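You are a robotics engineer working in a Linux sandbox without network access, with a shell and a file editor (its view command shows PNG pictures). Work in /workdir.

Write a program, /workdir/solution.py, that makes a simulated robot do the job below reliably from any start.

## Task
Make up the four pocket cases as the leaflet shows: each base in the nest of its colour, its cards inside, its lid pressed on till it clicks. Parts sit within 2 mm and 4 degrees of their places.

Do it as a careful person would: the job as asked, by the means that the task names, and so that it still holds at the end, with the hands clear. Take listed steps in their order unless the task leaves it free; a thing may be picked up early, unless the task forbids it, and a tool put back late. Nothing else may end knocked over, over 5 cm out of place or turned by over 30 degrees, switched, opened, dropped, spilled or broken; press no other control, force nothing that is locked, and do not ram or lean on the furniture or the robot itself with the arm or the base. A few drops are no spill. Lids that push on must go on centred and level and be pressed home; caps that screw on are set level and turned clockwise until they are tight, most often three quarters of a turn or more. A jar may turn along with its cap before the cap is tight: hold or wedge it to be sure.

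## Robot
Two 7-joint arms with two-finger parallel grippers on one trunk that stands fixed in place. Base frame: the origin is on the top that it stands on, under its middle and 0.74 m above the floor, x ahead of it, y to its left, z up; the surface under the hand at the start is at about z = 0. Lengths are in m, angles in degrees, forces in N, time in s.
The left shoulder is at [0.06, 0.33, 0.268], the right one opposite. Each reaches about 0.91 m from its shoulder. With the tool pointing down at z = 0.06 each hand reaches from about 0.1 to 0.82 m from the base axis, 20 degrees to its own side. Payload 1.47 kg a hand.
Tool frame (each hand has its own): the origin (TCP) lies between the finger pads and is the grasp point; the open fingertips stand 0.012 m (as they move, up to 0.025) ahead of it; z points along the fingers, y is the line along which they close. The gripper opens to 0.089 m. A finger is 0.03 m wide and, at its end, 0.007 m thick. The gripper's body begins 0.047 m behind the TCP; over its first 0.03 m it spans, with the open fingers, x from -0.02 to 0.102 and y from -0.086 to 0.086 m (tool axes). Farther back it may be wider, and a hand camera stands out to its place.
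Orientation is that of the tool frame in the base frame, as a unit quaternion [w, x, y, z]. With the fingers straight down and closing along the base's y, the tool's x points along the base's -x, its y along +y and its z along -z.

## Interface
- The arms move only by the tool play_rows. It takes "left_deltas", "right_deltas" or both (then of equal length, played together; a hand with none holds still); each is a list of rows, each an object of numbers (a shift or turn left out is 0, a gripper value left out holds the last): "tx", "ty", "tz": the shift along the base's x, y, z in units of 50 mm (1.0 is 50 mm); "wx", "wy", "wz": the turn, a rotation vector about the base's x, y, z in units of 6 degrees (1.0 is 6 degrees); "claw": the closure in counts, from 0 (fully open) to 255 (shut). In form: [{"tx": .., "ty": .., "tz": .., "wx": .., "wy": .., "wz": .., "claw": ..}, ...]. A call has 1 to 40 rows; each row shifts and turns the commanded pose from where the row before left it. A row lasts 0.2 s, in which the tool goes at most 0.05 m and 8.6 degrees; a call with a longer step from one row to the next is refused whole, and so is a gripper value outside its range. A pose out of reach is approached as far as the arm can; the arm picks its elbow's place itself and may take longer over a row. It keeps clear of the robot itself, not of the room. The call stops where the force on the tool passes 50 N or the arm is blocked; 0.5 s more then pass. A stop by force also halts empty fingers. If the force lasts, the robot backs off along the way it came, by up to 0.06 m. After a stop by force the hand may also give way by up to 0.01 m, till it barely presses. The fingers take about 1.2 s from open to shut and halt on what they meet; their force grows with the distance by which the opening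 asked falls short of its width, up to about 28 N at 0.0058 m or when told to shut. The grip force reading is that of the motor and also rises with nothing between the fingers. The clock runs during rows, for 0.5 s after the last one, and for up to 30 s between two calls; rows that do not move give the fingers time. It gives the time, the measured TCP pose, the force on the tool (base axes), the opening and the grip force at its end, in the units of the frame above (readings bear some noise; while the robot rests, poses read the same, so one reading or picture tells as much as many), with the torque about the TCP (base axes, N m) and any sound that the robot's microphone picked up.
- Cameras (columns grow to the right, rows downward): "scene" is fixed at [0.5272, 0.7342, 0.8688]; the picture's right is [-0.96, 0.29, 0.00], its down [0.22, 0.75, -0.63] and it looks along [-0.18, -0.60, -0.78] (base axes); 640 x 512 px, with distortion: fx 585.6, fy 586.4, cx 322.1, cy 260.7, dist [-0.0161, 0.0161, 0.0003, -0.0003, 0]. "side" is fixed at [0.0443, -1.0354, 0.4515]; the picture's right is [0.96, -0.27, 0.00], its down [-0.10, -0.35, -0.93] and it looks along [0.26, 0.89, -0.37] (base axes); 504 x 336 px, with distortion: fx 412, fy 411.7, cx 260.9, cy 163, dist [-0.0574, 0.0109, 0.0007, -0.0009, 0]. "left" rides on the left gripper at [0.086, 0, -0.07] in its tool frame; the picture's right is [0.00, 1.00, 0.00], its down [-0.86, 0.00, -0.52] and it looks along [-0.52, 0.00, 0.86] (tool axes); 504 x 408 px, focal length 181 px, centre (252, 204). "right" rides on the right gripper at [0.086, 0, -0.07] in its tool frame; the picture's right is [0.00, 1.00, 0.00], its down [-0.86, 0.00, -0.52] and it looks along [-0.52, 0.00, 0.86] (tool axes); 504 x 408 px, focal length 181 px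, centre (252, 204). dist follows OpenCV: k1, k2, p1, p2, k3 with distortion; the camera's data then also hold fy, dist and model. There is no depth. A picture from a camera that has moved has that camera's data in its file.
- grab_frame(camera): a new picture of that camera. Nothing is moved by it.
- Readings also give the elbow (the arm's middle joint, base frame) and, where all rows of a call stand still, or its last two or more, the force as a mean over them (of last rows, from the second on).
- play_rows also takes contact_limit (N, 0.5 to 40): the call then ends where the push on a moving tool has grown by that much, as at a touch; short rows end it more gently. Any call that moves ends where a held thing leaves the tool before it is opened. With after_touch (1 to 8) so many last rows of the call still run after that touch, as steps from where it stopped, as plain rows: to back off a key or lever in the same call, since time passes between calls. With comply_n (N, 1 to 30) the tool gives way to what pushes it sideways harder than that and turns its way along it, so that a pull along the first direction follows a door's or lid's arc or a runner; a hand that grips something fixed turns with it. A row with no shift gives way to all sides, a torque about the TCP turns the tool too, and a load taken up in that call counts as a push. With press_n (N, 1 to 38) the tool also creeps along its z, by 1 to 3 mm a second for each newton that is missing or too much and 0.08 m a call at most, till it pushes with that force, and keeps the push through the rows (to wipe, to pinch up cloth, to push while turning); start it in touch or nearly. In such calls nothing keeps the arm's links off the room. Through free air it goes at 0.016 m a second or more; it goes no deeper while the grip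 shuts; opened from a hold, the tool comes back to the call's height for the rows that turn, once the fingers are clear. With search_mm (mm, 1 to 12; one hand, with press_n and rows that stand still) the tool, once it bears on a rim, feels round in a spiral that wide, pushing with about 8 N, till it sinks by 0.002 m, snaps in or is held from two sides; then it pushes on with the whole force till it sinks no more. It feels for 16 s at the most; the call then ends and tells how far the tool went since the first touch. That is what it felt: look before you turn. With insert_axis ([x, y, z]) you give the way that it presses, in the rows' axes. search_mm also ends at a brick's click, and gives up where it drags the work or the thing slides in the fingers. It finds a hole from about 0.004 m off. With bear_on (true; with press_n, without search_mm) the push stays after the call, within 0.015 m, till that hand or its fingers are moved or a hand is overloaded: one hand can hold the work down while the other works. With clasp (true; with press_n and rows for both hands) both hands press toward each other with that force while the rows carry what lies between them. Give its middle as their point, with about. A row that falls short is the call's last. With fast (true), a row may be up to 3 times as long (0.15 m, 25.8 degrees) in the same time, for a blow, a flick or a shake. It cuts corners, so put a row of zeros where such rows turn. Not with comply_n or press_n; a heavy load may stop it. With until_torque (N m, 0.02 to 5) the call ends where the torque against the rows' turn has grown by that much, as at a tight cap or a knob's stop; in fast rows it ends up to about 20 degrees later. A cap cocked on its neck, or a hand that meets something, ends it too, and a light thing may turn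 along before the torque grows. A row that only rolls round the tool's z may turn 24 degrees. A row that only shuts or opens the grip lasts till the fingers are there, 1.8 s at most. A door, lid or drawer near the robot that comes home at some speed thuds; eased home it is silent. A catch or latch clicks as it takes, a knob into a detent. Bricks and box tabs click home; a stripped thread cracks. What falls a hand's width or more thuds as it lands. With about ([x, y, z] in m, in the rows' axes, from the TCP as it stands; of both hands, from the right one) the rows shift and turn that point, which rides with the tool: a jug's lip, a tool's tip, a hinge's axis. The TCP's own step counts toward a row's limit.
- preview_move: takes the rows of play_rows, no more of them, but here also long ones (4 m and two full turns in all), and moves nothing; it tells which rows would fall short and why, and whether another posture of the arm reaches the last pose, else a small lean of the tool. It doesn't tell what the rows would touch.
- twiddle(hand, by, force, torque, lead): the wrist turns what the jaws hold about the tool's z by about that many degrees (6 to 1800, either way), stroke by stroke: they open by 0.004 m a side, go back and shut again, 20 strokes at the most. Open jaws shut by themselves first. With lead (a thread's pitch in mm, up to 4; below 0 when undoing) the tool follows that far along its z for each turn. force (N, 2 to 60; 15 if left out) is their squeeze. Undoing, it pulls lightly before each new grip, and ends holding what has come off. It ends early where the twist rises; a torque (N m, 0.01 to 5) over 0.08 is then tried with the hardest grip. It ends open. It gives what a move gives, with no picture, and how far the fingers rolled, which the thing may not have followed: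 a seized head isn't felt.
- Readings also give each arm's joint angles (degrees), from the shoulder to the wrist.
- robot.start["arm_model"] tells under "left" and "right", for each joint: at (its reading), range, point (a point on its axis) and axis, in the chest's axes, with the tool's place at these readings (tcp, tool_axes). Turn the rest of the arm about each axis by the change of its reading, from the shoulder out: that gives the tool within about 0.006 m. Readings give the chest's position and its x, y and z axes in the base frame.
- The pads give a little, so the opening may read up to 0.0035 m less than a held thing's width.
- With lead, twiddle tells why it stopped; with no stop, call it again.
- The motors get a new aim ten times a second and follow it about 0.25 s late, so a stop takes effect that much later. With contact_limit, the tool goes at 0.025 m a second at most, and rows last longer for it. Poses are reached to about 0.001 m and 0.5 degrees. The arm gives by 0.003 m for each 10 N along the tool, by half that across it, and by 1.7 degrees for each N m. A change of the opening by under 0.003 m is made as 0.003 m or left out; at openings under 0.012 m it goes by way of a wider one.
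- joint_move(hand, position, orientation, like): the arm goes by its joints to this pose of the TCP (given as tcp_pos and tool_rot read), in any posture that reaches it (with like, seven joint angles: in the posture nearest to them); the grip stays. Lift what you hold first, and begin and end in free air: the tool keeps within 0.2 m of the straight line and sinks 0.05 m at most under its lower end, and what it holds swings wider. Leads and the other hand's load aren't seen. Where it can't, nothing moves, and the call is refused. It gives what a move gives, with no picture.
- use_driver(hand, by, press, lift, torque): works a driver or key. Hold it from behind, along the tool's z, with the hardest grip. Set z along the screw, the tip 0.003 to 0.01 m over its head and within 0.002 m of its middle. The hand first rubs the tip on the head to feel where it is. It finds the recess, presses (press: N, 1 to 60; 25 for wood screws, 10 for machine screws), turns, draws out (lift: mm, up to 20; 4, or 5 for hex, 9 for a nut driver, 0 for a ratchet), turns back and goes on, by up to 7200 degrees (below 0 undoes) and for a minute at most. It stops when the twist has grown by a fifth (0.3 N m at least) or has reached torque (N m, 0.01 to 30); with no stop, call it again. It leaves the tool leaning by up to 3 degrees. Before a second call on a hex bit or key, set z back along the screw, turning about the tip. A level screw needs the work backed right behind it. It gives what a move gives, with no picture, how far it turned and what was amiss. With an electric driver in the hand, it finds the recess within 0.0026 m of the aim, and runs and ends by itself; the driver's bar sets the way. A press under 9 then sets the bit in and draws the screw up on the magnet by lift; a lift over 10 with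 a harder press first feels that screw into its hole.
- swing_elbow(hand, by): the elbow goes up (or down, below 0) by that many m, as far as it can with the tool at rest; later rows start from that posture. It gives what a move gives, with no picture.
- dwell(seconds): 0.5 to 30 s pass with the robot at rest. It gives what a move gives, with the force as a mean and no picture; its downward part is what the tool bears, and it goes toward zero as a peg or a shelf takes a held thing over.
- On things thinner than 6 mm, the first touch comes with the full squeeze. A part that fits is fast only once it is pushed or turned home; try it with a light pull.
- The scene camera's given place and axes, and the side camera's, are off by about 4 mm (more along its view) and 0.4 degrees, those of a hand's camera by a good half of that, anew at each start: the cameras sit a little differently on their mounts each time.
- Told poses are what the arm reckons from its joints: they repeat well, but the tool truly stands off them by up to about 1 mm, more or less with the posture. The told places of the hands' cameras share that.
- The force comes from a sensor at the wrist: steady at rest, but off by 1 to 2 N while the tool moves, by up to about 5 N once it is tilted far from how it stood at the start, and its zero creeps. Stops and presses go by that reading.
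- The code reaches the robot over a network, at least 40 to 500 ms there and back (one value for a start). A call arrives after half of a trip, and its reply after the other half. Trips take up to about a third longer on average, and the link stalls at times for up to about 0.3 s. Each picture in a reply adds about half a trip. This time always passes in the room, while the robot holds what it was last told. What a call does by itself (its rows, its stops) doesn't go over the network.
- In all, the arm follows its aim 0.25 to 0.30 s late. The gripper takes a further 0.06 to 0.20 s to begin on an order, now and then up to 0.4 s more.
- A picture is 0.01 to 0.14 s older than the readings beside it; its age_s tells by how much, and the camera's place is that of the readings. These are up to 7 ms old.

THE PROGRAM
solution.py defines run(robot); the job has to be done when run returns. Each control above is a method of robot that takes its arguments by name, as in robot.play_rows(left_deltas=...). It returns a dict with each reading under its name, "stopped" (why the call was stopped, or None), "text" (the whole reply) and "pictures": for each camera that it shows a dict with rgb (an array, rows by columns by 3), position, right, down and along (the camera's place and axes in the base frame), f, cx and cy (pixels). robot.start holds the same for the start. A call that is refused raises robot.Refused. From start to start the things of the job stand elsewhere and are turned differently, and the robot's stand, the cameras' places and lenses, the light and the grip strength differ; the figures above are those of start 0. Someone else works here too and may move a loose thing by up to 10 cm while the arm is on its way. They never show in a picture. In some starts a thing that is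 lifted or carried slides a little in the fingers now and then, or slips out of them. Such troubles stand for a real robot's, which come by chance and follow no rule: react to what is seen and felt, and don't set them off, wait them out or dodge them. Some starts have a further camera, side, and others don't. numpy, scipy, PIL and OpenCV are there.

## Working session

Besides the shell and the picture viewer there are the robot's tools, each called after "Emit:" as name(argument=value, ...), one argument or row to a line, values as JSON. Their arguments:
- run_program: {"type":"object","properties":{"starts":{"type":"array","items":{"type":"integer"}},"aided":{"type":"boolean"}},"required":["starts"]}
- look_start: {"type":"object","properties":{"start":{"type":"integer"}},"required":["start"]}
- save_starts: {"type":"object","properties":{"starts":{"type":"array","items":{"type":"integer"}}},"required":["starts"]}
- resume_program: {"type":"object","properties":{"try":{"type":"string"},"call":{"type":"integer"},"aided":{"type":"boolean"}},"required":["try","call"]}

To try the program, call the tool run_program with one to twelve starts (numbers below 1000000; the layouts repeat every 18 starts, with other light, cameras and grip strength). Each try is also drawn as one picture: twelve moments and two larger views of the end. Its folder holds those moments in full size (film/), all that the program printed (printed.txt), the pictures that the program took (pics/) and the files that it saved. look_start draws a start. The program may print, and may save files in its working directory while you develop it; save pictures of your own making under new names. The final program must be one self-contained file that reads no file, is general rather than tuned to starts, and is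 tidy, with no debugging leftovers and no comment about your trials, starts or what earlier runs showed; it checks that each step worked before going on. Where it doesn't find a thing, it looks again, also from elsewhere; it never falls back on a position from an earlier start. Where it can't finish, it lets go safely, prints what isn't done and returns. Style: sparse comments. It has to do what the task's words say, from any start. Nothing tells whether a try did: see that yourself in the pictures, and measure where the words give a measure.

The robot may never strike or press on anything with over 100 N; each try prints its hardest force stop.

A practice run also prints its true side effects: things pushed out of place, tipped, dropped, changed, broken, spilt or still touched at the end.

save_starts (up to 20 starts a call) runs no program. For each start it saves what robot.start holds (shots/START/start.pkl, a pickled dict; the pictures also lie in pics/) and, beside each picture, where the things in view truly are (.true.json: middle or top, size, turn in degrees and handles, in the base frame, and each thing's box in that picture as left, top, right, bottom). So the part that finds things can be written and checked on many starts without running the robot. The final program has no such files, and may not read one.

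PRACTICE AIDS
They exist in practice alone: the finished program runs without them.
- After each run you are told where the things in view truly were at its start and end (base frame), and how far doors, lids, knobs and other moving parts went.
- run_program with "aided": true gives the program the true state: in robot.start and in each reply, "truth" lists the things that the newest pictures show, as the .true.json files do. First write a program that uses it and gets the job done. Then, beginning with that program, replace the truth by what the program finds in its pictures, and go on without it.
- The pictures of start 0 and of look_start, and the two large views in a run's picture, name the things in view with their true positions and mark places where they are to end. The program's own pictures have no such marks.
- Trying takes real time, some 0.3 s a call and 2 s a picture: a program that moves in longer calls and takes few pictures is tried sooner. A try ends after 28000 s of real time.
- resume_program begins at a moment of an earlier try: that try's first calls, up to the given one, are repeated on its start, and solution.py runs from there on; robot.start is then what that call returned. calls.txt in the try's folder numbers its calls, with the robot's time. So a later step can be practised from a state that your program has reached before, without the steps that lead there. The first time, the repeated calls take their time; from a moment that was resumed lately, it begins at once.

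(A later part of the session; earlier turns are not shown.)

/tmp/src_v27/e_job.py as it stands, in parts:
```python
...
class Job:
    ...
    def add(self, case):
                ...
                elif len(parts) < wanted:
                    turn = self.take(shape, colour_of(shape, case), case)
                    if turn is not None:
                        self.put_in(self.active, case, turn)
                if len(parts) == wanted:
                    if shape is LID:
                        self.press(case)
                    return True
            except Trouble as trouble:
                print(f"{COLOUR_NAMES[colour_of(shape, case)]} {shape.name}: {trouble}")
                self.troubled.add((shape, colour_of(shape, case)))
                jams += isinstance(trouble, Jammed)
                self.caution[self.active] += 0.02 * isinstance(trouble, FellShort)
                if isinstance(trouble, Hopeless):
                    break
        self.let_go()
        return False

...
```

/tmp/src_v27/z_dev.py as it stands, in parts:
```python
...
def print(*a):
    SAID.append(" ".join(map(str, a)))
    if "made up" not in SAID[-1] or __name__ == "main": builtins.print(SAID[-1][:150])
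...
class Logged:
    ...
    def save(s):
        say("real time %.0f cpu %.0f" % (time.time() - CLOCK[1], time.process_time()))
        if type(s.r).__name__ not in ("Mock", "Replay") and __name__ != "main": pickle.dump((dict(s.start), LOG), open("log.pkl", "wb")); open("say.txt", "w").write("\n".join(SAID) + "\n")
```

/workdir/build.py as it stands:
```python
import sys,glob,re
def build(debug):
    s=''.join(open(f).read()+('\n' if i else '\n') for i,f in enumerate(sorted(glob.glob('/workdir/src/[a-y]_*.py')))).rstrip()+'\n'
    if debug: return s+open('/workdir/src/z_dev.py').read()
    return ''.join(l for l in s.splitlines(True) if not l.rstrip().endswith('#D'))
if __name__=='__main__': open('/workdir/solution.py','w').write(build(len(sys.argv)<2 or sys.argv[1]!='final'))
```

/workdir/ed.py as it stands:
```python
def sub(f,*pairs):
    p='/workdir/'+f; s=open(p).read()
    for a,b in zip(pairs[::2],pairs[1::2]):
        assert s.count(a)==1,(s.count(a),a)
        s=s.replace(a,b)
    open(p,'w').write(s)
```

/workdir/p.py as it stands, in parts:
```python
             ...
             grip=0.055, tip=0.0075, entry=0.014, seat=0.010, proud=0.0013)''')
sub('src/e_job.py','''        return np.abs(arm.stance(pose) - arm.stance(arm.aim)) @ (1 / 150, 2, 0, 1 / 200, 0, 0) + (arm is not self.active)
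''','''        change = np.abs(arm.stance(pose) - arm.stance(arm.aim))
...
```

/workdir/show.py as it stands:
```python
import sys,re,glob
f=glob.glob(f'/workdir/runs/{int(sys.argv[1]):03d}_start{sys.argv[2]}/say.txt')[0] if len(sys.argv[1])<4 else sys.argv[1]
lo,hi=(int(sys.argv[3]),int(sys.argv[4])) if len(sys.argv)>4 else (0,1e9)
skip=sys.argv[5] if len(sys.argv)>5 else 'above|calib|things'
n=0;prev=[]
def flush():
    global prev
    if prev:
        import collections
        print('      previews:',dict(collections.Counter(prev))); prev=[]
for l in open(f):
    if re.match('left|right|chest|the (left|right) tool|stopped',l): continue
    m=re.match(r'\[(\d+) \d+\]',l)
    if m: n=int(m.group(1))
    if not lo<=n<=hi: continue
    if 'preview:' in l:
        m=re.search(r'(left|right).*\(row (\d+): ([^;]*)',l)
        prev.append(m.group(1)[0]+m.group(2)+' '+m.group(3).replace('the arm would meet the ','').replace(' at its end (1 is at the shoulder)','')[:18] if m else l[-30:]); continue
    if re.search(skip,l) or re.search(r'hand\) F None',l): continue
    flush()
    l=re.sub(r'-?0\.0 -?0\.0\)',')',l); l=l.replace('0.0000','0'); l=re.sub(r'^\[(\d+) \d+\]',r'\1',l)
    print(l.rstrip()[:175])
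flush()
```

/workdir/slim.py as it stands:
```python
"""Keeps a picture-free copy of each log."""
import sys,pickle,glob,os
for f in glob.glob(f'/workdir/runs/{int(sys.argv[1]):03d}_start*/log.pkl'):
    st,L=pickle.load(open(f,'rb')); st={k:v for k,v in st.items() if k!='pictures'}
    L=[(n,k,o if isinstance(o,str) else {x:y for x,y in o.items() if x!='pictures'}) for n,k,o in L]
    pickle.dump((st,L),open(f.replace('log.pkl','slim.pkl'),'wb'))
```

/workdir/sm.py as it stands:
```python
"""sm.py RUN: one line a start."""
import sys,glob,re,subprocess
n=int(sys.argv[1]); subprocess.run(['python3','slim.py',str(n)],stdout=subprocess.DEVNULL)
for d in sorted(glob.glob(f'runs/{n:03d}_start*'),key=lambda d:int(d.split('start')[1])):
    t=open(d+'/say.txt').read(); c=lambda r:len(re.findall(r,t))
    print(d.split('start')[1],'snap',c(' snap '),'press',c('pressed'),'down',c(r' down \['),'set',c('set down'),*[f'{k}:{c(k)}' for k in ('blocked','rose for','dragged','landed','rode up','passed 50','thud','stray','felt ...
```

```bash
cd /workdir && python3 sm.py 035 | cut -c1-200; python3 show.py 035 556931 30 330 | cut -c1-175 | grep -v "down \[" | head -120
```

```text
556931 snap 4 press 4 down 27 set 9 rode up:2 stray:5 felt:7 print:1 lookout:2 made 0
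37 lookout right [75.    0.42  0.24 90.  ] 11
42 lookout right [-25.     0.42   0.24  90.  ] 12
42 == base black
43 plan right (0.3114 -0.1572 -0 | -89.4 ) grip (0.0 0.0 29.3 | 180.0 ) 0.075 turn 0 ev -2.6 w 2.4 [34.51  0.31 56.05]
51   in hand 0.0547 (0.1 -0.1 0.2 | 0.0 0.1 0.0) sup 0.71 sc 0.62
53   hover jig (0.2 -0.2 -0.0 | -0.0 ) part (-0.0 -0.1 0.0 | 0.0 0.1 0.0) [0.73 0.67]
58 == base red
59 plan right (0.1311 -0.0100 -0.0001 | 93.6 ) grip (-16.3 -1.9 32.4 | 20.0 -15.0 -0.0) 0.089 turn None ev -2.8 w 2.2 [67.89  0.26 45.7 ]
62 plan right (0.1119 -0.0100 -0.0002 | 93.7 ) grip (-27.3 -1.9 32.4 | 20.0 -15.0 -0.0) 0.089 turn None ev -7.6 w 4.0 [70.88  0.25 42.82]
67   rode up 0.06 (1.3 -1.0 2.2 | -0.3 -0.2 -0.5)
69   rode up 0.0557 (3.3 -2.4 4.8 | -0.4 -0.5 -1.2)
71     right stopped in row 1 (right hand): the held thing left the tool; the commanded pose is now the measured one None [ 0.1165 -0.0343  0.0381] [0.2, -0.7, 0.2]
red base: the fingers didn't shut on it
75 == base red
84   stray (0.1270 0.0092 -0.0011 | -67.1 0.4 0.8) score 0.93 sup 0.67
84   side (0.1490 0.0138 -0.0175 | -63.1 -5.5 50.3) score 0.66 sup 0.46
85 plan right (0.1274 0.0096 -0.0001 | 113.5 ) grip (-21.9 0.0 33.8 | 180.0 3) 0.068 turn None ev -7.3 w 2.8 [ 58.71   0.24 234.81]
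90 plan right (0.1282 0.0088 -0.0003 | 112.9 ) grip (-21.9 0.0 33.8 | 180.0 3) 0.068 turn None ev -9.9 w 3.2 [ 58.66   0.24 234.24]
96 == base red
100   set down (0.0896 0.0908 0.0009 | 179.6 0.1 -0.0)
104 plan right (0.0890 0.0905 0 | -179.9 ) grip (-11.0 0.0 29.3 | 180.0 ) 0.075 turn 180 ev -8.5 w 4.5 [ 84.56   0.42 275.55]
109   felt 0.0084
116   in hand 0.0547 (-0.5 -0.1 -0.1 | 0.1 0.1 -0.0) sup 0.89 sc 0.71
118   hover jig (0.3 0.1 0.3 | -0.1 0.0 -0.1) part (-0.0 0.0 0.0 | 0.0 ) [0.89 0.82]
125 == base blue
      previews: {'r9 other arm': 1}
127 plan right (0.1754 0.2472 0.0001 | -105.5 ) grip (10.9 0.0 33.8 | 0.0 3) 0.075 turn None ev -5.4 w 1.0 [ 79.94   0.45 174.52]
130 plan right (0.1863 0.2475 -0.0002 | -99.3 ) grip (10.9 0.0 33.8 | 0.0 3) 0.075 turn None ev -8.3 w 2.8 [ 76.76   0.46 183.96]
135 == base blue
139   set down (0.3303 0.3603 0.0001 | -90.1 0.3 -0.1)
144 plan left (0.3307 0.3579 -0.0002 | -90.4 ) grip (0.0 0.0 29.3 | 0.0 ) 0.075 turn 180 ev -6.2 w 3.4 [  5.88   0.27 263.75]
150   in hand 0.0547 (0.1 -0.2 -0.9 | -0.1 -0.0 -0.1) sup 0.76 sc 0.69
152   hover jig (-0.5 0.0 -0.5 | 0.0 ) part (0.0 -0.0 -0.1 | -0.2 0.1 0.0) [0.8  0.46]
152   slid? 0.63 0.70
blue base: it has shifted in the fingers
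152 == base blue
156   set down (0.3597 -0.1495 -0.0003 | -179.8 0.1 0.1)
161 plan left (0.3594 -0.1484 -0 | 179.3 ) grip (0.0 0.0 29.3 | 0.0 ) 0.075 turn 180 ev -5.8 w 3.3 [-57.96   0.56 237.26]
166   felt 0.0088
173   in hand 0.0547 (-0.5 0.3 -0.3 | 0.1 0.1 -0.1) sup 0.63 sc 0.70
175   hover jig (-0.5 -0.1 -0.5 | -0.0 -0.1 -0.0) part (-0.0 0.2 -0.2 | 0.1 0.1 -0.0) [0.69 0.65]
180 == base green
green base: neither hand can take it as it lies
180 == base green
189   stray (0.3590 0.2294 -0.0031 | 165.9 0.1 1.7) score 0.91 sup 0.52
189   side (0.2737 0.1504 0.0102 | 0.9 4.6 11.1) score 0.41 sup 0.54
190 plan left (0.3595 0.2295 0.0001 | 165.6 ) grip (0.0 0.0 29.3 | 0.0 ) 0.075 turn 180 ev -4.2 w 2.8 [-18.55   0.32 184.13]
195   felt 0.0089
202   in hand 0.0547 (-0.0 0.1 -0.1 | -0.0 -0.3 -0.1) sup 0.66 sc 0.68
204   hover jig (-0.4 0.1 -0.4 | 0.1 ) part (-0.0 -0.0 -0.3 | -0.0 0.2 0.0) [0.72 0.47]
209 == card pack black
210 plan left (0.1875 0.3703 0 | -25.1 ) grip (16.8 -0.0 29.7 | 180.0 -15.0 0.0) 0.066 turn None ev 0.0 w 1.1 [  1.72   0.2  153.2 ]
214 plan left (0.1876 0.3721 0.0002 | -24.3 ) grip (16.8 -0.0 29.7 | 180.0 -15.0 0.0) 0.066 turn None ev 0.0 w 4.6 [  2.54   0.2  153.18]
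220 == card pack black
224   set down (0.3004 0.3597 0.0001 | -29.8 -0.1 -0.0)
228 plan left (0.3003 0.3600 0.0001 | -29.7 ) grip (0.0 0.0 37.1 | 180.0 ) 0.066 turn 0 ev 0.0 w 5.1 [  7.11   0.24 143.21]
236   in hand 0.0500 (0.1 -0.0 -0.2 | -0.0 -0.0 0.1) sup 0.80 sc 0.70
238   hover jig (-0.3 0.3 -0.4 | -0.1 ) part (0.1 -0.0 0.1 | -0.0 -0.1 -0.0) [0.81 0.82]
245 == card pack red
246 plan left (0.4495 0.3993 0.0003 | 165.2 ) grip (0.0 0.0 37.1 | 0.0 ) 0.066 turn 0 ev 0.0 w 3.8 [ 10.09   0.4  155.09]
254   in hand 0.0500 (-0.0 0.0 -0.4 | 0.1 -0.0 -0.1) sup 0.79 sc 0.65
256   hover jig (0.0 0.0 -0.1 | -0.0 ) part (-0.3 0.0 0.1 | 0.0 0.1 -0.0) [0.78 0.79]
263 == card pack green
264 plan left (0.0353 -0.2052 0.0001 | 146.4 ) grip (16.8 -0.0 29.7 | 180.0 -15.0 0.0) 0.066 turn None ev 0.0 w 2.5 [-100.62    0.5    67.06]
269 plan left (0.0357 -0.2042 0.0002 | 146.7 ) grip (16.8 -0.0 29.7 | 180.0 -15.0 0.0) 0.066 turn None ev 0.0 w 4.8 [-100.61    0.5    67.3 ]
275 == card pack green
279   set down (0.2099 -0.1501 0.0006 | 150.2 0.0 0.2)
283 plan left (0.2098 -0.1498 0.0002 | 150.1 ) grip (0.0 0.0 37.1 | 180.0 ) 0.066 turn 0 ev 0.0 w 5.3 [-72.67   0.5   42.8 ]
289   in hand 0.0500 (-0.7 0.0 -0.3 | -0.0 -0.0 0.1) sup 0.87 sc 0.71
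290     left stopped in row 31 (left hand): the held thing left the tool; the commanded pose is now the measured one None [0.2432 0.1022 0.0763] [0.5, -0.3, -0.3]
pink card pack: it slipped out of the fingers
290 == card pack green
301   stray (0.2419 0.1102 0.0209 | -0.4 0.5 17.0) score 0.77 sup 0.77
301   side (0.2416 0.1066 -0.0092 | -0.2 0.4 19.0) score 0.65 sup 0.71
302 plan left (0.2419 0.1102 0.0209 | -0.4 0.5 17.0) grip (0.0 0.0 40.6 | 180.0 ) 0.066 turn None ev 0.0 w 10.0 [-58.84   0.36 238.46]
307 == card pack green
311   set down (0.1202 0.0904 0.0004 | 0.0 0.1 0.3)
315 plan left (0.1205 0.0903 0.0002 | 0.3 ) grip (0.0 0.0 37.1 | 180.0 ) 0.066 turn 0 ev 0.0 w 4.4 [-75.83   0.25 256.09]
317   print 0.068
321   in hand 0.0500 (-0.5 -0.1 -0.1 | 0.1 ) sup 0.83 sc 0.66
323   hover jig (-0.1 0.2 -0.2 | 0.1 ) part (0.1 0.1 0.1 | 0.1 -0.1 -0.0) [0.85 0.87]
328 == card pack blue
```

```bash
cd /workdir && cat src/z_dev.py && python3 - <<'E'
from ed import sub
sub('src/e_job.py', '''        except Trouble as trouble:
            print(f"Stopped: {trouble}")''', '''        except Exception as error:
            print(f"Stopped: {error}")''')
E
tail -12 src/e_job.py; python3 build.py
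```

```text
import pickle, time, os
np.set_printoptions(suppress=True, legacy="1.25")
LOG = []
JITTER = 0
CLOCK = [0.0, time.time()]
import builtins
SAID = []
def say(*a):
    line = " ".join(map(str, ("[%d %.0f]" % (len(LOG), CLOCK[0]), *a))); SAID.append(line)
    if __name__ == "main": builtins.print(line)
def print(*a):
    SAID.append(" ".join(map(str, a)))
    if "made up" not in SAID[-1] or __name__ == "main": builtins.print(SAID[-1][:150])
def brief(T, k=1):
    e = Rotation.from_matrix(T[:3, :3]).as_euler("ZYX", degrees=True)
    f = "%.4f %.4f %.4f" if k == 1 else "%.1f %.1f %.1f"
    return "(" + f % tuple(T[:3, 3] * k) + " | %.1f %.1f %.1f)" % tuple(e)
class Logged:
    def __init__(s, r):
        s.r = r; s.start = r.start; s.Refused = r.Refused; LOG.clear(); CLOCK[1] = time.time()
    def __getattr__(s, n):
        def call(**k):
            try: o = getattr(s.r, n)(**k)
            except s.r.Refused as e:
                LOG.append((n, k, str(e))); raise
            LOG.append((n, k, o)); CLOCK[0] = o.get("time_s", CLOCK[0])
            if CLOCK[0] > 1700: raise RuntimeError("dev time limit")
            return o
        return call
    def save(s):
        say("real time %.0f cpu %.0f" % (time.time() - CLOCK[1], time.process_time()))
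        if type(s.r).__name__ not in ("Mock", "Replay") and __name__ != "main": pickle.dump((dict(s.start), LOG), open("log.pkl", "wb")); open("say.txt", "w").write("\n".join(SAID) + "\n")

def run(robot):
    robot = Logged(robot)  #D
    job = Job(robot)
    for step in (job.perform, job.finish):
        try:
            step()
        except Exception as error:
            print(f"Stopped: {error}")
        except Exception: robot.save(); raise  #D
    robot.save()  #D
    job.report()
```

```bash
cd /workdir && python3 - <<'E'
from ed import sub
sub('src/e_job.py', '''        except Exception: robot.save(); raise  #D
''', '''            import traceback; isinstance(error, Trouble) or builtins.print(traceback.format_exc())  #D
''')
E
tail -11 src/e_job.py; python3 build.py; python3 -c "import solution"
```

```text
def run(robot):
    robot = Logged(robot)  #D
    job = Job(robot)
    for step in (job.perform, job.finish):
        try:
            step()
        except Exception as error:
            print(f"Stopped: {error}")
            import traceback; isinstance(error, Trouble) or builtins.print(traceback.format_exc())  #D
    robot.save()  #D
    job.report()
```

Emit:
run_program(
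  starts=[297737,19062,866125,259256,485067,333292,218381,906882,463003,191870,902403,943948],
)

```text
start 297737: the program ran to its end; ended at 466 s after 311 calls; force stops 0; side effects: none; picture: runs/036_start297737/film.png
truly, at the start (base frame, m): red pocket case base middle [0.225, -0.436, 0.009], turned 179.0 degrees; white card pack middle [0.268, 0.25, 0.011], turned -103.0 degrees; blue pocket case base middle [0.099, -0.181, 0.009], turned 133.0 degrees; yellow card pack middle [0.308, -0.577, 0.011], turned 37.0 degrees; green pocket case base middle [0.385, -0.049, 0.009], turned -136.0 degrees; pink card pack middle [0.103, -0.469, 0.011], turned -134.0 degrees; black pocket case base middle [0.41, -0.475, 0.009], turned -92.0 degrees; teal card pack middle [0.126, 0.031, 0.011], turned 145.0 degrees; red pocket case lid middle [0.24, -0.73, 0.013], turned -16.0 degrees; blue pocket case lid middle [0.422, 0.243, 0.013], turned 19.0 degrees; green pocket case lid middle [0.252, 0.147, 0.013], turned -89.0 degrees; black pocket case lid middle [0.485, -0.581, 0.013], turned 114.0 degrees; leaflet middle [0.627, -0.139, 0.133], turned -97.0 degrees
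truly, at the end (base frame, m): red pocket case base middle [0.417, -0.198, 0.018], turned -90.0 degrees; white card pack middle [0.417, -0.197, 0.025], turned -90.0 degrees; blue pocket case base middle [0.418, -0.302, 0.018], turned -90.0 degrees; yellow card pack middle [0.417, -0.301, 0.025], turned -90.0 degrees; green pocket case base middle [0.293, -0.198, 0.018], turned -90.0 degrees; pink card pack middle [0.293, -0.198, 0.025], turned -90.0 degrees; black pocket case base middle [0.294, -0.301, 0.018], turned -90.0 degrees; teal card pack middle [0.294, -0.301, 0.025], turned -90.0 degrees; red pocket case lid middle [0.417, -0.198, 0.027], turned 90.0 degrees; blue pocket case lid middle [0.418, -0.302, 0.027], turned -90.0 degrees; green pocket case lid middle [0.293, -0.198, 0.027], turned -90.0 degrees; black pocket case lid middle [0.294, -0.301, 0.027], turned 90.0 degrees; green card pocket middle [0.248, 1.078, 0.025], turned -10.0 degrees

start 19062: the program ran to its end; ended at 499 s after 284 calls; force stops 0; side effects: none; picture: runs/036_start19062/film.png
truly, at the start (base frame, m): red pocket case base middle [0.146, -0.161, 0.009], turned -124.0 degrees; white card pack middle [0.271, 0.457, 0.011], turned 65.0 degrees; blue pocket case base middle [0.086, 0.192, 0.009], turned 13.0 degrees; yellow card pack middle [0.464, -0.26, 0.011], turned -66.0 degrees; green pocket case base middle [0.159, 0.057, 0.009], turned 57.0 degrees; pink card pack middle [0.231, -0.361, 0.011], turned 118.0 degrees; black pocket case base middle [0.318, -0.255, 0.009], turned -104.0 degrees; teal card pack middle [0.346, 0.183, 0.011], turned -12.0 degrees; red pocket case lid middle [0.282, -0.489, 0.013], turned -172.0 degrees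; blue pocket case lid middle [0.487, 0.178, 0.013], turned -105.0 degrees; green pocket case lid middle [0.347, 0.341, 0.013], turned -69.0 degrees; black pocket case lid middle [0.513, -0.466, 0.013], turned 13.0 degrees; leaflet middle [0.658, -0.081, 0.133], turned -90.0 degrees
truly, at the end (base frame, m): red pocket case base middle [0.417, 0.002, 0.018], turned -90.0 degrees; white card pack middle [0.417, 0.002, 0.025], turned -90.0 degrees; blue pocket case base middle [0.417, -0.102, 0.018], turned -90.0 degrees; yellow card pack middle [0.417, -0.102, 0.025], turned -90.0 degrees; green pocket case base middle [0.293, 0.002, 0.018], turned 90.0 degrees; pink card pack middle [0.293, 0.001, 0.025], turned -90.0 degrees; black pocket case base middle [0.293, -0.102, 0.018], turned -90.0 degrees; teal card pack middle [0.294, -0.101, 0.025], turned -90.0 degrees; red pocket case lid middle [0.417, 0.002, 0.027], turned -90.0 degrees; blue pocket case lid middle [0.417, -0.102, 0.027], turned -90.0 degrees; green pocket case lid middle [0.293, 0.002, 0.027], turned -90.0 degrees; black pocket case lid middle [0.293, -0.102, 0.027], turned 90.0 degrees

start 866125: the program ran to its end; ended at 486 s after 304 calls; force stops 0; side effects: none; picture: runs/036_start866125/film.png
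truly, at the start (base frame, m): red pocket case base middle [0.27, -0.186, 0.009], turned -88.0 degrees; white card pack middle [0.576, 0.298, 0.011], turned -142.0 degrees; blue pocket case base middle [0.144, 0.209, 0.009], turned -138.0 degrees; yellow card pack middle [0.398, -0.279, 0.011], turned -71.0 degrees; green pocket case base middle [0.437, 0.221, 0.009], turned -171.0 degrees; pink card pack middle [0.131, -0.194, 0.011], turned -146.0 degrees; black pocket case base middle [0.401, -0.13, 0.009], turned -101.0 degrees; teal card pack middle [0.312, 0.256, 0.011], turned -168.0 degrees; red pocket case lid middle [0.202, -0.418, 0.013], turned 136.0 degrees; blue pocket case lid middle [0.403, 0.417, 0.013], turned -161.0 degrees; green pocket case lid middle [0.132, 0.458, 0.013], turned 36.0 degrees; black pocket case lid middle [0.405, -0.444, 0.013], turned -43.0 degrees; leaflet middle [0.633, -0.04, 0.133], turned -86.0 degrees
truly, at the end (base frame, m): red pocket case base middle [0.417, 0.103, 0.018], turned -90.0 degrees; white card pack middle [0.418, 0.102, 0.025], turned -90.0 degrees; blue pocket case base middle [0.417, -0.002, 0.018], turned -90.0 degrees; yellow card pack middle [0.417, -0.002, 0.025], turned -90.0 degrees; green pocket case base middle [0.293, 0.102, 0.018], turned 90.0 degrees; pink card pack middle [0.293, 0.101, 0.025], turned -90.0 degrees; black pocket case base middle [0.293, -0.002, 0.018], turned -90.0 degrees; teal card pack middle [0.294, -0.002, 0.025], turned -90.0 degrees; red pocket case lid middle [0.417, 0.103, 0.027], turned -90.0 degrees; blue pocket case lid middle [0.417, -0.002, 0.027], turned 90.0 degrees; green pocket case lid middle [0.293, 0.102, 0.027], turned -90.0 degrees; black pocket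 case lid middle [0.293, -0.002, 0.027], turned 90.0 degrees
yellow card pack: it slipped out of the fingers

start 259256: the program ran to its end; ended at 514 s after 314 calls; force stops 0; side effects: none; picture: runs/036_start259256/film.png
truly, at the start (base frame, m): red pocket case base middle [0.114, -0.072, 0.009], turned -3.0 degrees; white card pack middle [0.372, 0.347, 0.011], turned -94.0 degrees; blue pocket case base middle [0.215, 0.229, 0.009], turned 88.0 degrees; yellow card pack middle [0.311, -0.297, 0.011], turned -111.0 degrees; green pocket case base middle [0.42, 0.225, 0.009], turned -122.0 degrees; pink card pack middle [0.215, -0.184, 0.011], turned 99.0 degrees; black pocket case base middle [0.407, -0.175, 0.009], turned -36.0 degrees; teal card pack middle [0.268, 0.352, 0.011], turned -159.0 degrees; red pocket case lid middle [0.22, -0.427, 0.013], turned -26.0 degrees; blue pocket case lid middle [0.346, 0.495, 0.013], turned 136.0 degrees; green pocket case lid middle [0.109, 0.448, 0.013], turned 122.0 degrees; black pocket case lid middle [0.374, -0.469, 0.013], turned 103.0 degrees; leaflet middle [0.609, 0.059, 0.133], turned -90.0 degrees
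truly, at the end (base frame, m): red pocket case base middle [0.367, 0.102, 0.018], turned -90.0 degrees; white card pack middle [0.367, 0.102, 0.025], turned -90.0 degrees; blue pocket case base middle [0.367, -0.002, 0.018], turned 90.0 degrees; yellow card pack middle [0.367, -0.003, 0.025], turned -90.0 degrees; green pocket case base middle [0.243, 0.102, 0.018], turned -90.0 degrees; pink card pack middle [0.243, 0.101, 0.025], turned -90.0 degrees; black pocket case base middle [0.244, -0.002, 0.018], turned 90.0 degrees; teal card pack middle [0.244, -0.001, 0.025], turned -90.0 degrees; red pocket case lid middle [0.367, 0.102, 0.027], turned 90.0 degrees; blue pocket case lid middle [0.367, -0.002, 0.027], turned 90.0 degrees; green pocket case lid middle [0.243, 0.102, 0.027], turned 90.0 degrees; black pocket case lid middle [0.244, -0.002, 0.027], turned -90.0 degrees
blue base: it didn't go in

start 485067: the program ran to its end; ended at 538 s after 374 calls; force stops 0; side effects: none; picture: runs/036_start485067/film.png
truly, at the start (base frame, m): red pocket case base middle [0.326, -0.177, 0.009], turned -88.0 degrees; white card pack middle [0.334, 0.583, 0.011], turned 10.0 degrees; blue pocket case base middle [0.274, 0.344, 0.009], turned 23.0 degrees; yellow card pack middle [0.067, -0.204, 0.011], turned 97.0 degrees; green pocket case base middle [0.429, 0.343, 0.009], turned -108.0 degrees; pink card pack middle [0.277, -0.282, 0.011], turned 165.0 degrees; black pocket case base middle [0.432, -0.055, 0.009], turned -80.0 degrees; teal card pack middle [0.176, 0.412, 0.011], turned 10.0 degrees; red pocket case lid middle [0.148, 0.058, 0.013], turned 22.0 degrees; blue pocket case lid middle [0.461, 0.637, 0.013], turned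 -107.0 degrees; green pocket case lid middle [0.194, 0.656, 0.013], turned 15.0 degrees; black pocket case lid middle [0.458, -0.196, 0.013], turned 118.0 degrees; leaflet middle [0.64, 0.071, 0.133], turned -92.0 degrees
truly, at the end (base frame, m): red pocket case base middle [0.417, 0.202, 0.018], turned -90.0 degrees; white card pack middle [0.417, 0.202, 0.025], turned -90.0 degrees; blue pocket case base middle [0.418, 0.098, 0.018], turned 90.0 degrees; yellow card pack middle [0.418, 0.098, 0.025], turned -90.0 degrees; green pocket case base middle [0.293, 0.202, 0.018], turned -90.0 degrees; pink card pack middle [0.293, 0.202, 0.025], turned -90.0 degrees; black pocket case base middle [0.293, 0.099, 0.018], turned -90.0 degrees; teal card pack middle [0.293, 0.099, 0.025], turned -90.0 degrees; red pocket case lid middle [0.417, 0.202, 0.027], turned 90.0 degrees; blue pocket case lid middle [0.418, 0.098, 0.027], turned -90.0 degrees; green pocket case lid middle [0.293, 0.202, 0.027], turned -90.0 degrees; black pocket case lid middle [0.293, 0.099, 0.027], turned 90.0 degrees
blue base: it slipped out of the fingers
red lid: it slipped out of the fingers

start 333292: the program ran to its end; ended at 489 s after 335 calls; force stops 0; side effects: none; picture: runs/036_start333292/film.png
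truly, at the start (base frame, m): red pocket case base middle [0.286, -0.354, 0.009], turned 102.0 degrees; white card pack middle [0.318, 0.182, 0.011], turned 50.0 degrees; blue pocket case base middle [0.148, -0.002, 0.009], turned -128.0 degrees; yellow card pack middle [0.425, -0.515, 0.011], turned -92.0 degrees; green pocket case base middle [0.43, 0.057, 0.009], turned 156.0 degrees; pink card pack middle [0.252, -0.46, 0.011], turned -85.0 degrees; black pocket case base middle [0.443, -0.343, 0.009], turned -177.0 degrees; teal card pack middle [0.357, 0.304, 0.011], turned -25.0 degrees; red pocket case lid middle [0.333, -0.624, 0.013], turned -164.0 degrees; blue pocket case lid middle [0.59, 0.26, 0.013], turned -125.0 degrees; green pocket case lid middle [0.143, 0.145, 0.013], turned 32.0 degrees; black pocket case lid middle [0.455, -0.673, 0.013], turned 7.0 degrees; leaflet middle [0.618, -0.14, 0.133], turned -95.0 degrees
truly, at the end (base frame, m): red pocket case base middle [0.417, -0.098, 0.018], turned 90.0 degrees; white card pack middle [0.418, -0.098, 0.025], turned -90.0 degrees; blue pocket case base middle [0.417, -0.203, 0.018], turned -90.0 degrees; yellow card pack middle [0.417, -0.202, 0.025], turned -90.0 degrees; green pocket case base middle [0.293, -0.099, 0.018], turned 90.0 degrees; pink card pack middle [0.294, -0.099, 0.025], turned -90.0 degrees; black pocket case base middle [0.293, -0.202, 0.018], turned -90.0 degrees; teal card pack middle [0.293, -0.202, 0.025], turned -90.0 degrees; red pocket case lid middle [0.417, -0.098, 0.027], turned -90.0 degrees; blue pocket case lid middle [0.417, -0.203, 0.027], turned -90.0 degrees; green pocket case lid middle [0.293, -0.099, 0.027], turned 90.0 degrees; black pocket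 case lid middle [0.293, -0.202, 0.027], turned 90.0 degrees
green base: it slipped out of the fingers
pink card pack: it slipped out of the fingers
teal card pack: it slipped out of the fingers
green lid: it has shifted in the fingers

start 218381: the program ran to its end; ended at 537 s after 370 calls; force stops 0; side effects: none; picture: runs/036_start218381/film.png
truly, at the start (base frame, m): red pocket case base middle [0.34, -0.379, 0.009], turned -176.0 degrees; white card pack middle [0.311, 0.091, 0.011], turned -12.0 degrees; blue pocket case base middle [0.17, -0.073, 0.009], turned -5.0 degrees; yellow card pack middle [0.264, -0.633, 0.011], turned 31.0 degrees; green pocket case base middle [0.414, 0.058, 0.009], turned 156.0 degrees; pink card pack middle [0.426, -0.658, 0.011], turned 47.0 degrees; black pocket case base middle [0.466, -0.313, 0.009], turned 50.0 degrees; teal card pack middle [0.162, 0.088, 0.011], turned 14.0 degrees; red pocket case lid middle [0.122, -0.45, 0.013], turned 131.0 degrees; blue pocket case lid middle [0.458, 0.227, 0.013], turned 42.0 degrees; green pocket case lid middle [0.241, 0.27, 0.013], turned -6.0 degrees; black pocket case lid middle [0.427, -0.469, 0.013], turned 2.0 degrees; leaflet middle [0.645, -0.149, 0.133], turned -92.0 degrees
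truly, at the end (base frame, m): red pocket case base middle [0.418, -0.097, 0.018], turned -90.0 degrees; white card pack middle [0.418, -0.098, 0.025], turned -90.0 degrees; blue pocket case base middle [0.418, -0.202, 0.018], turned -90.0 degrees; yellow card pack middle [0.418, -0.202, 0.025], turned -90.0 degrees; green pocket case base middle [0.294, -0.098, 0.018], turned 90.0 degrees; pink card pack middle [0.294, -0.098, 0.025], turned -90.0 degrees; black pocket case base middle [0.294, -0.201, 0.018], turned 90.0 degrees; teal card pack middle [0.294, -0.201, 0.025], turned -90.0 degrees; red pocket case lid middle [0.418, -0.097, 0.027], turned -90.0 degrees; blue pocket case lid middle [0.418, -0.202, 0.027], turned -90.0 degrees; green pocket case lid middle [0.294, -0.098, 0.027], turned -90.0 degrees; black pocket case lid middle [0.294, -0.201, 0.027], turned 90.0 degrees
blue base: it slipped out of the fingers
yellow card pack: it slipped out of the fingers
white card pack: the fingers didn't shut on it
blue lid: it has shifted in the fingers

start 906882: the program ran to its end; ended at 531 s after 330 calls; force stops 0; side effects: none; picture: runs/036_start906882/film.png
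truly, at the start (base frame, m): red pocket case base middle [0.162, -0.076, 0.009], turned -141.0 degrees; white card pack middle [0.499, 0.336, 0.011], turned -29.0 degrees; blue pocket case base middle [0.134, 0.158, 0.009], turned 86.0 degrees; yellow card pack middle [0.259, -0.377, 0.011], turned -34.0 degrees; green pocket case base middle [0.369, 0.262, 0.009], turned -88.0 degrees; pink card pack middle [0.226, -0.21, 0.011], turned 12.0 degrees; black pocket case base middle [0.439, -0.123, 0.009], turned 95.0 degrees; teal card pack middle [0.423, 0.577, 0.011], turned -96.0 degrees; red pocket case lid middle [0.428, -0.489, 0.013], turned -97.0 degrees; blue pocket case lid middle [0.456, 0.473, 0.013], turned -88.0 degrees; green pocket case lid middle [0.239, 0.376, 0.013], turned 162.0 degrees; black pocket case lid middle [0.382, -0.252, 0.013], turned 155.0 degrees; leaflet middle [0.65, -0.005, 0.133], turned -92.0 degrees
truly, at the end (base frame, m): red pocket case base middle [0.417, 0.103, 0.018], turned -90.0 degrees; white card pack middle [0.418, 0.103, 0.025], turned -90.0 degrees; blue pocket case base middle [0.417, -0.002, 0.018], turned 90.0 degrees; yellow card pack middle [0.418, -0.002, 0.025], turned -90.0 degrees; green pocket case base middle [0.293, 0.102, 0.018], turned -90.0 degrees; pink card pack middle [0.293, 0.101, 0.025], turned -90.0 degrees; black pocket case base middle [0.293, -0.001, 0.018], turned 90.0 degrees; teal card pack middle [0.293, -0.002, 0.025], turned -90.0 degrees; red pocket case lid middle [0.417, 0.103, 0.027], turned -90.0 degrees; blue pocket case lid middle [0.417, -0.002, 0.027], turned -90.0 degrees; green pocket case lid middle [0.293, 0.102, 0.027], turned 90.0 degrees; black pocket case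 lid middle [0.293, -0.001, 0.027], turned -90.0 degrees
blue base: it has shifted in the fingers
pink card pack: it has shifted in the fingers
yellow card pack: the arm didn't get down to it
green lid: it has shifted in the fingers

start 463003: the program ran to its end; ended at 559 s after 318 calls; force stops 0; side effects: none; picture: runs/036_start463003/film.png
truly, at the start (base frame, m): red pocket case base middle [0.136, -0.009, 0.009], turned -155.0 degrees; white card pack middle [0.484, 0.509, 0.011], turned -71.0 degrees; blue pocket case base middle [0.26, 0.392, 0.009], turned 150.0 degrees; yellow card pack middle [0.358, -0.048, 0.011], turned -135.0 degrees; green pocket case base middle [0.403, 0.415, 0.009], turned -97.0 degrees; pink card pack middle [0.253, -0.101, 0.011], turned -23.0 degrees; black pocket case base middle [0.371, -0.173, 0.009], turned 4.0 degrees; teal card pack middle [0.118, 0.441, 0.011], turned -100.0 degrees; red pocket case lid middle [0.06, -0.14, 0.013], turned 124.0 degrees; blue pocket case lid middle [0.266, 0.519, 0.013], turned -108.0 degrees; green pocket case lid middle [0.16, 0.66, 0.013], turned -90.0 degrees; black pocket case lid middle [0.097, 0.12, 0.013], turned 161.0 degrees; leaflet middle [0.589, 0.215, 0.133], turned -93.0 degrees
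truly, at the end (base frame, m): red pocket case base middle [0.367, 0.252, 0.018], turned -90.0 degrees; white card pack middle [0.368, 0.252, 0.025], turned -90.0 degrees; blue pocket case base middle [0.367, 0.148, 0.018], turned 90.0 degrees; yellow card pack middle [0.367, 0.148, 0.025], turned -90.0 degrees; green pocket case base middle [0.243, 0.252, 0.018], turned -90.0 degrees; pink card pack middle [0.244, 0.251, 0.025], turned -90.0 degrees; black pocket case base middle [0.243, 0.149, 0.018], turned 90.0 degrees; teal card pack middle [0.244, 0.149, 0.025], turned -90.0 degrees; red pocket case lid middle [0.367, 0.252, 0.027], turned -90.0 degrees; blue pocket case lid middle [0.367, 0.148, 0.027], turned -90.0 degrees; green pocket case lid middle [0.243, 0.252, 0.027], turned 90.0 degrees; black pocket case lid middle [0.243, 0.149, 0.027], turned 90.0 degrees
pink card pack: it slipped out of the fingers

start 191870: the program ran to its end; ended at 568 s after 340 calls; force stops 0; side effects: none; picture: runs/036_start191870/film.png
truly, at the start (base frame, m): red pocket case base middle [0.12, -0.096, 0.009], turned 96.0 degrees; white card pack middle [0.433, 0.445, 0.011], turned 169.0 degrees; blue pocket case base middle [0.215, 0.34, 0.009], turned 41.0 degrees; yellow card pack middle [0.356, -0.223, 0.011], turned 35.0 degrees; green pocket case base middle [0.362, 0.295, 0.009], turned -87.0 degrees; pink card pack middle [0.163, -0.198, 0.011], turned -98.0 degrees; black pocket case base middle [0.286, -0.088, 0.009], turned 18.0 degrees; teal card pack middle [0.019, 0.459, 0.011], turned -1.0 degrees; red pocket case lid middle [0.227, -0.338, 0.013], turned -133.0 degrees; blue pocket case lid middle [0.409, 0.554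, 0.013], turned -91.0 degrees; green pocket case lid middle [0.21, 0.529, 0.013], turned 9.0 degrees; black pocket case lid middle [0.385, -0.392, 0.013], turned -37.0 degrees; leaflet middle [0.588, 0.078, 0.133], turned -95.0 degrees
truly, at the end (base frame, m): red pocket case base middle [0.367, 0.152, 0.018], turned 90.0 degrees; white card pack middle [0.368, 0.152, 0.025], turned -90.0 degrees; blue pocket case base middle [0.367, 0.048, 0.018], turned -90.0 degrees; yellow card pack middle [0.367, 0.048, 0.025], turned -90.0 degrees; green pocket case base middle [0.243, 0.152, 0.018], turned -90.0 degrees; pink card pack middle [0.244, 0.151, 0.025], turned -90.0 degrees; black pocket case base middle [0.243, 0.049, 0.018], turned 90.0 degrees; teal card pack middle [0.243, 0.049, 0.025], turned -90.0 degrees; red pocket case lid middle [0.367, 0.152, 0.027], turned -90.0 degrees; blue pocket case lid middle [0.367, 0.048, 0.027], turned -90.0 degrees; green pocket case lid middle [0.243, 0.152, 0.027], turned -90.0 degrees; black pocket case lid middle [0.243, 0.049, 0.027], turned 90.0 degrees
green base: the fingers didn't shut on it

start 902403: the program ran to its end; ended at 435 s after 279 calls; force stops 0; side effects: none; picture: runs/036_start902403/film.png
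truly, at the start (base frame, m): red pocket case base middle [0.193, -0.207, 0.009], turned 69.0 degrees; white card pack middle [0.429, 0.276, 0.011], turned 142.0 degrees; blue pocket case base middle [0.198, 0.108, 0.009], turned -58.0 degrees; yellow card pack middle [0.315, -0.364, 0.011], turned 71.0 degrees; green pocket case base middle [0.441, 0.143, 0.009], turned -123.0 degrees; pink card pack middle [0.158, -0.067, 0.011], turned -50.0 degrees; black pocket case base middle [0.415, -0.224, 0.009], turned -80.0 degrees; teal card pack middle [0.218, 0.288, 0.011], turned -111.0 degrees; red pocket case lid middle [0.356, -0.489, 0.013], turned 143.0 degrees; blue pocket case lid middle [0.423, 0.445, 0.013], turned 145.0 degrees; green pocket case lid middle [0.298, 0.483, 0.013], turned 8.0 degrees; black pocket case lid middle [0.541, -0.375, 0.013], turned -120.0 degrees; leaflet middle [0.649, 0.016, 0.133], turned -86.0 degrees
truly, at the end (base frame, m): red pocket case base middle [0.417, 0.003, 0.018], turned 90.0 degrees; white card pack middle [0.418, 0.002, 0.025], turned -90.0 degrees; blue pocket case base middle [0.418, -0.102, 0.018], turned -90.0 degrees; yellow card pack middle [0.417, -0.102, 0.025], turned -90.0 degrees; green pocket case base middle [0.293, 0.002, 0.018], turned -90.0 degrees; pink card pack middle [0.294, 0.002, 0.025], turned -90.0 degrees; black pocket case base middle [0.293, -0.101, 0.018], turned -90.0 degrees; teal card pack middle [0.293, -0.101, 0.025], turned -90.0 degrees; red pocket case lid middle [0.417, 0.003, 0.027], turned -90.0 degrees; blue pocket case lid middle [0.418, -0.102, 0.027], turned 90.0 degrees; green pocket case lid middle [0.293, 0.002, 0.027], turned -90.0 degrees; black pocket case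 lid middle [0.293, -0.101, 0.027], turned -90.0 degrees

start 943948: the program ran to its end; ended at 592 s after 330 calls; force stops 0; side effects: none; picture: runs/036_start943948/film.png
truly, at the start (base frame, m): red pocket case base middle [0.319, -0.392, 0.009], turned 175.0 degrees; white card pack middle [0.421, 0.132, 0.011], turned 118.0 degrees; blue pocket case base middle [0.316, 0.016, 0.009], turned -92.0 degrees; yellow card pack middle [0.423, -0.482, 0.011], turned -26.0 degrees; green pocket case base middle [0.171, -0.105, 0.009], turned 17.0 degrees; pink card pack middle [0.199, -0.443, 0.011], turned 36.0 degrees; black pocket case base middle [0.439, -0.338, 0.009], turned -96.0 degrees; teal card pack middle [0.297, 0.125, 0.011], turned -82.0 degrees; red pocket case lid middle [0.221, -0.598, 0.013], turned 132.0 degrees; blue pocket case lid middle [0.544, 0.307, 0.013], turned 28.0 degrees; green pocket case lid middle [0.121, 0.173, 0.013], turned -71.0 degrees; black pocket case lid middle [0.398, -0.64, 0.013], turned 41.0 degrees; leaflet middle [0.643, -0.083, 0.133], turned -87.0 degrees
truly, at the end (base frame, m): red pocket case base middle [0.417, -0.098, 0.018], turned -90.0 degrees; white card pack middle [0.418, -0.097, 0.025], turned -90.0 degrees; blue pocket case base middle [0.417, -0.202, 0.018], turned -90.0 degrees; yellow card pack middle [0.417, -0.202, 0.025], turned -90.0 degrees; green pocket case base middle [0.293, -0.098, 0.018], turned -90.0 degrees; pink card pack middle [0.294, -0.097, 0.025], turned -90.0 degrees; black pocket case base middle [0.293, -0.202, 0.018], turned -90.0 degrees; teal card pack middle [0.293, -0.202, 0.025], turned -90.0 degrees; red pocket case lid middle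 [0.417, -0.098, 0.027], turned -90.0 degrees; blue pocket case lid middle [0.417, -0.202, 0.027], turned -90.0 degrees; green pocket case lid middle [0.293, -0.098, 0.027], turned -90.0 degrees; black pocket case lid middle [0.293, -0.202, 0.027], turned 90.0 degrees
red lid: it has shifted in the fingers
green lid: it slipped out of the fingers
blue lid: it has shifted in the fingers
```

```bash
cd /workdir && python3 sm.py 036 | cut -c1-130; python3 build.py final; diff /tmp/final_a.py solution.py; grep -cE '#D|say\(|truth|open\(|pickle|traceback' solution.py; python3 -c "import solution"; awk 'length>120' solution.py | wc -l; cp solution.py /tmp/final_b.py; cp -r src /tmp/src_v28; md5sum solution.py
```

```text
19062 snap 4 press 4 down 16 set 2 made 0
191870 snap 4 press 4 down 16 set 3 stray:1 felt:1 lookout:3 made 0
218381 snap 4 press 4 down 14 set 4 stray:3 felt:2 print:2 made 0
259256 snap 4 press 4 down 31 set 2 rose for:1 felt:1 lookout:1 made 0
297737 snap 4 press 4 down 13 set 3 made 0
333292 snap 4 press 4 down 12 set 2 stray:3 felt:2 print:2 made 0
463003 snap 4 press 4 down 15 set 2 stray:1 print:1 lookout:1 made 0
485067 snap 4 press 4 down 12 set 3 stray:2 felt:2 lookout:3 made 0
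866125 snap 4 press 4 down 15 set 2 stray:1 print:1 lookout:1 made 0
902403 snap 4 press 4 down 23 set 1 made 0
906882 snap 4 press 4 down 12 set 3 stray:1 felt:2 print:2 made 0
943948 snap 4 press 4 down 15 set 3 stray:1 felt:3 lookout:1 made 0
1673,1674c1673,1674
<         except Trouble as trouble:
<             print(f"Stopped: {trouble}")
---
>         except Exception as error:
>             print(f"Stopped: {error}")
0
0
eaa8a67d9a370892fcb294dcf95a8940  solution.py
```

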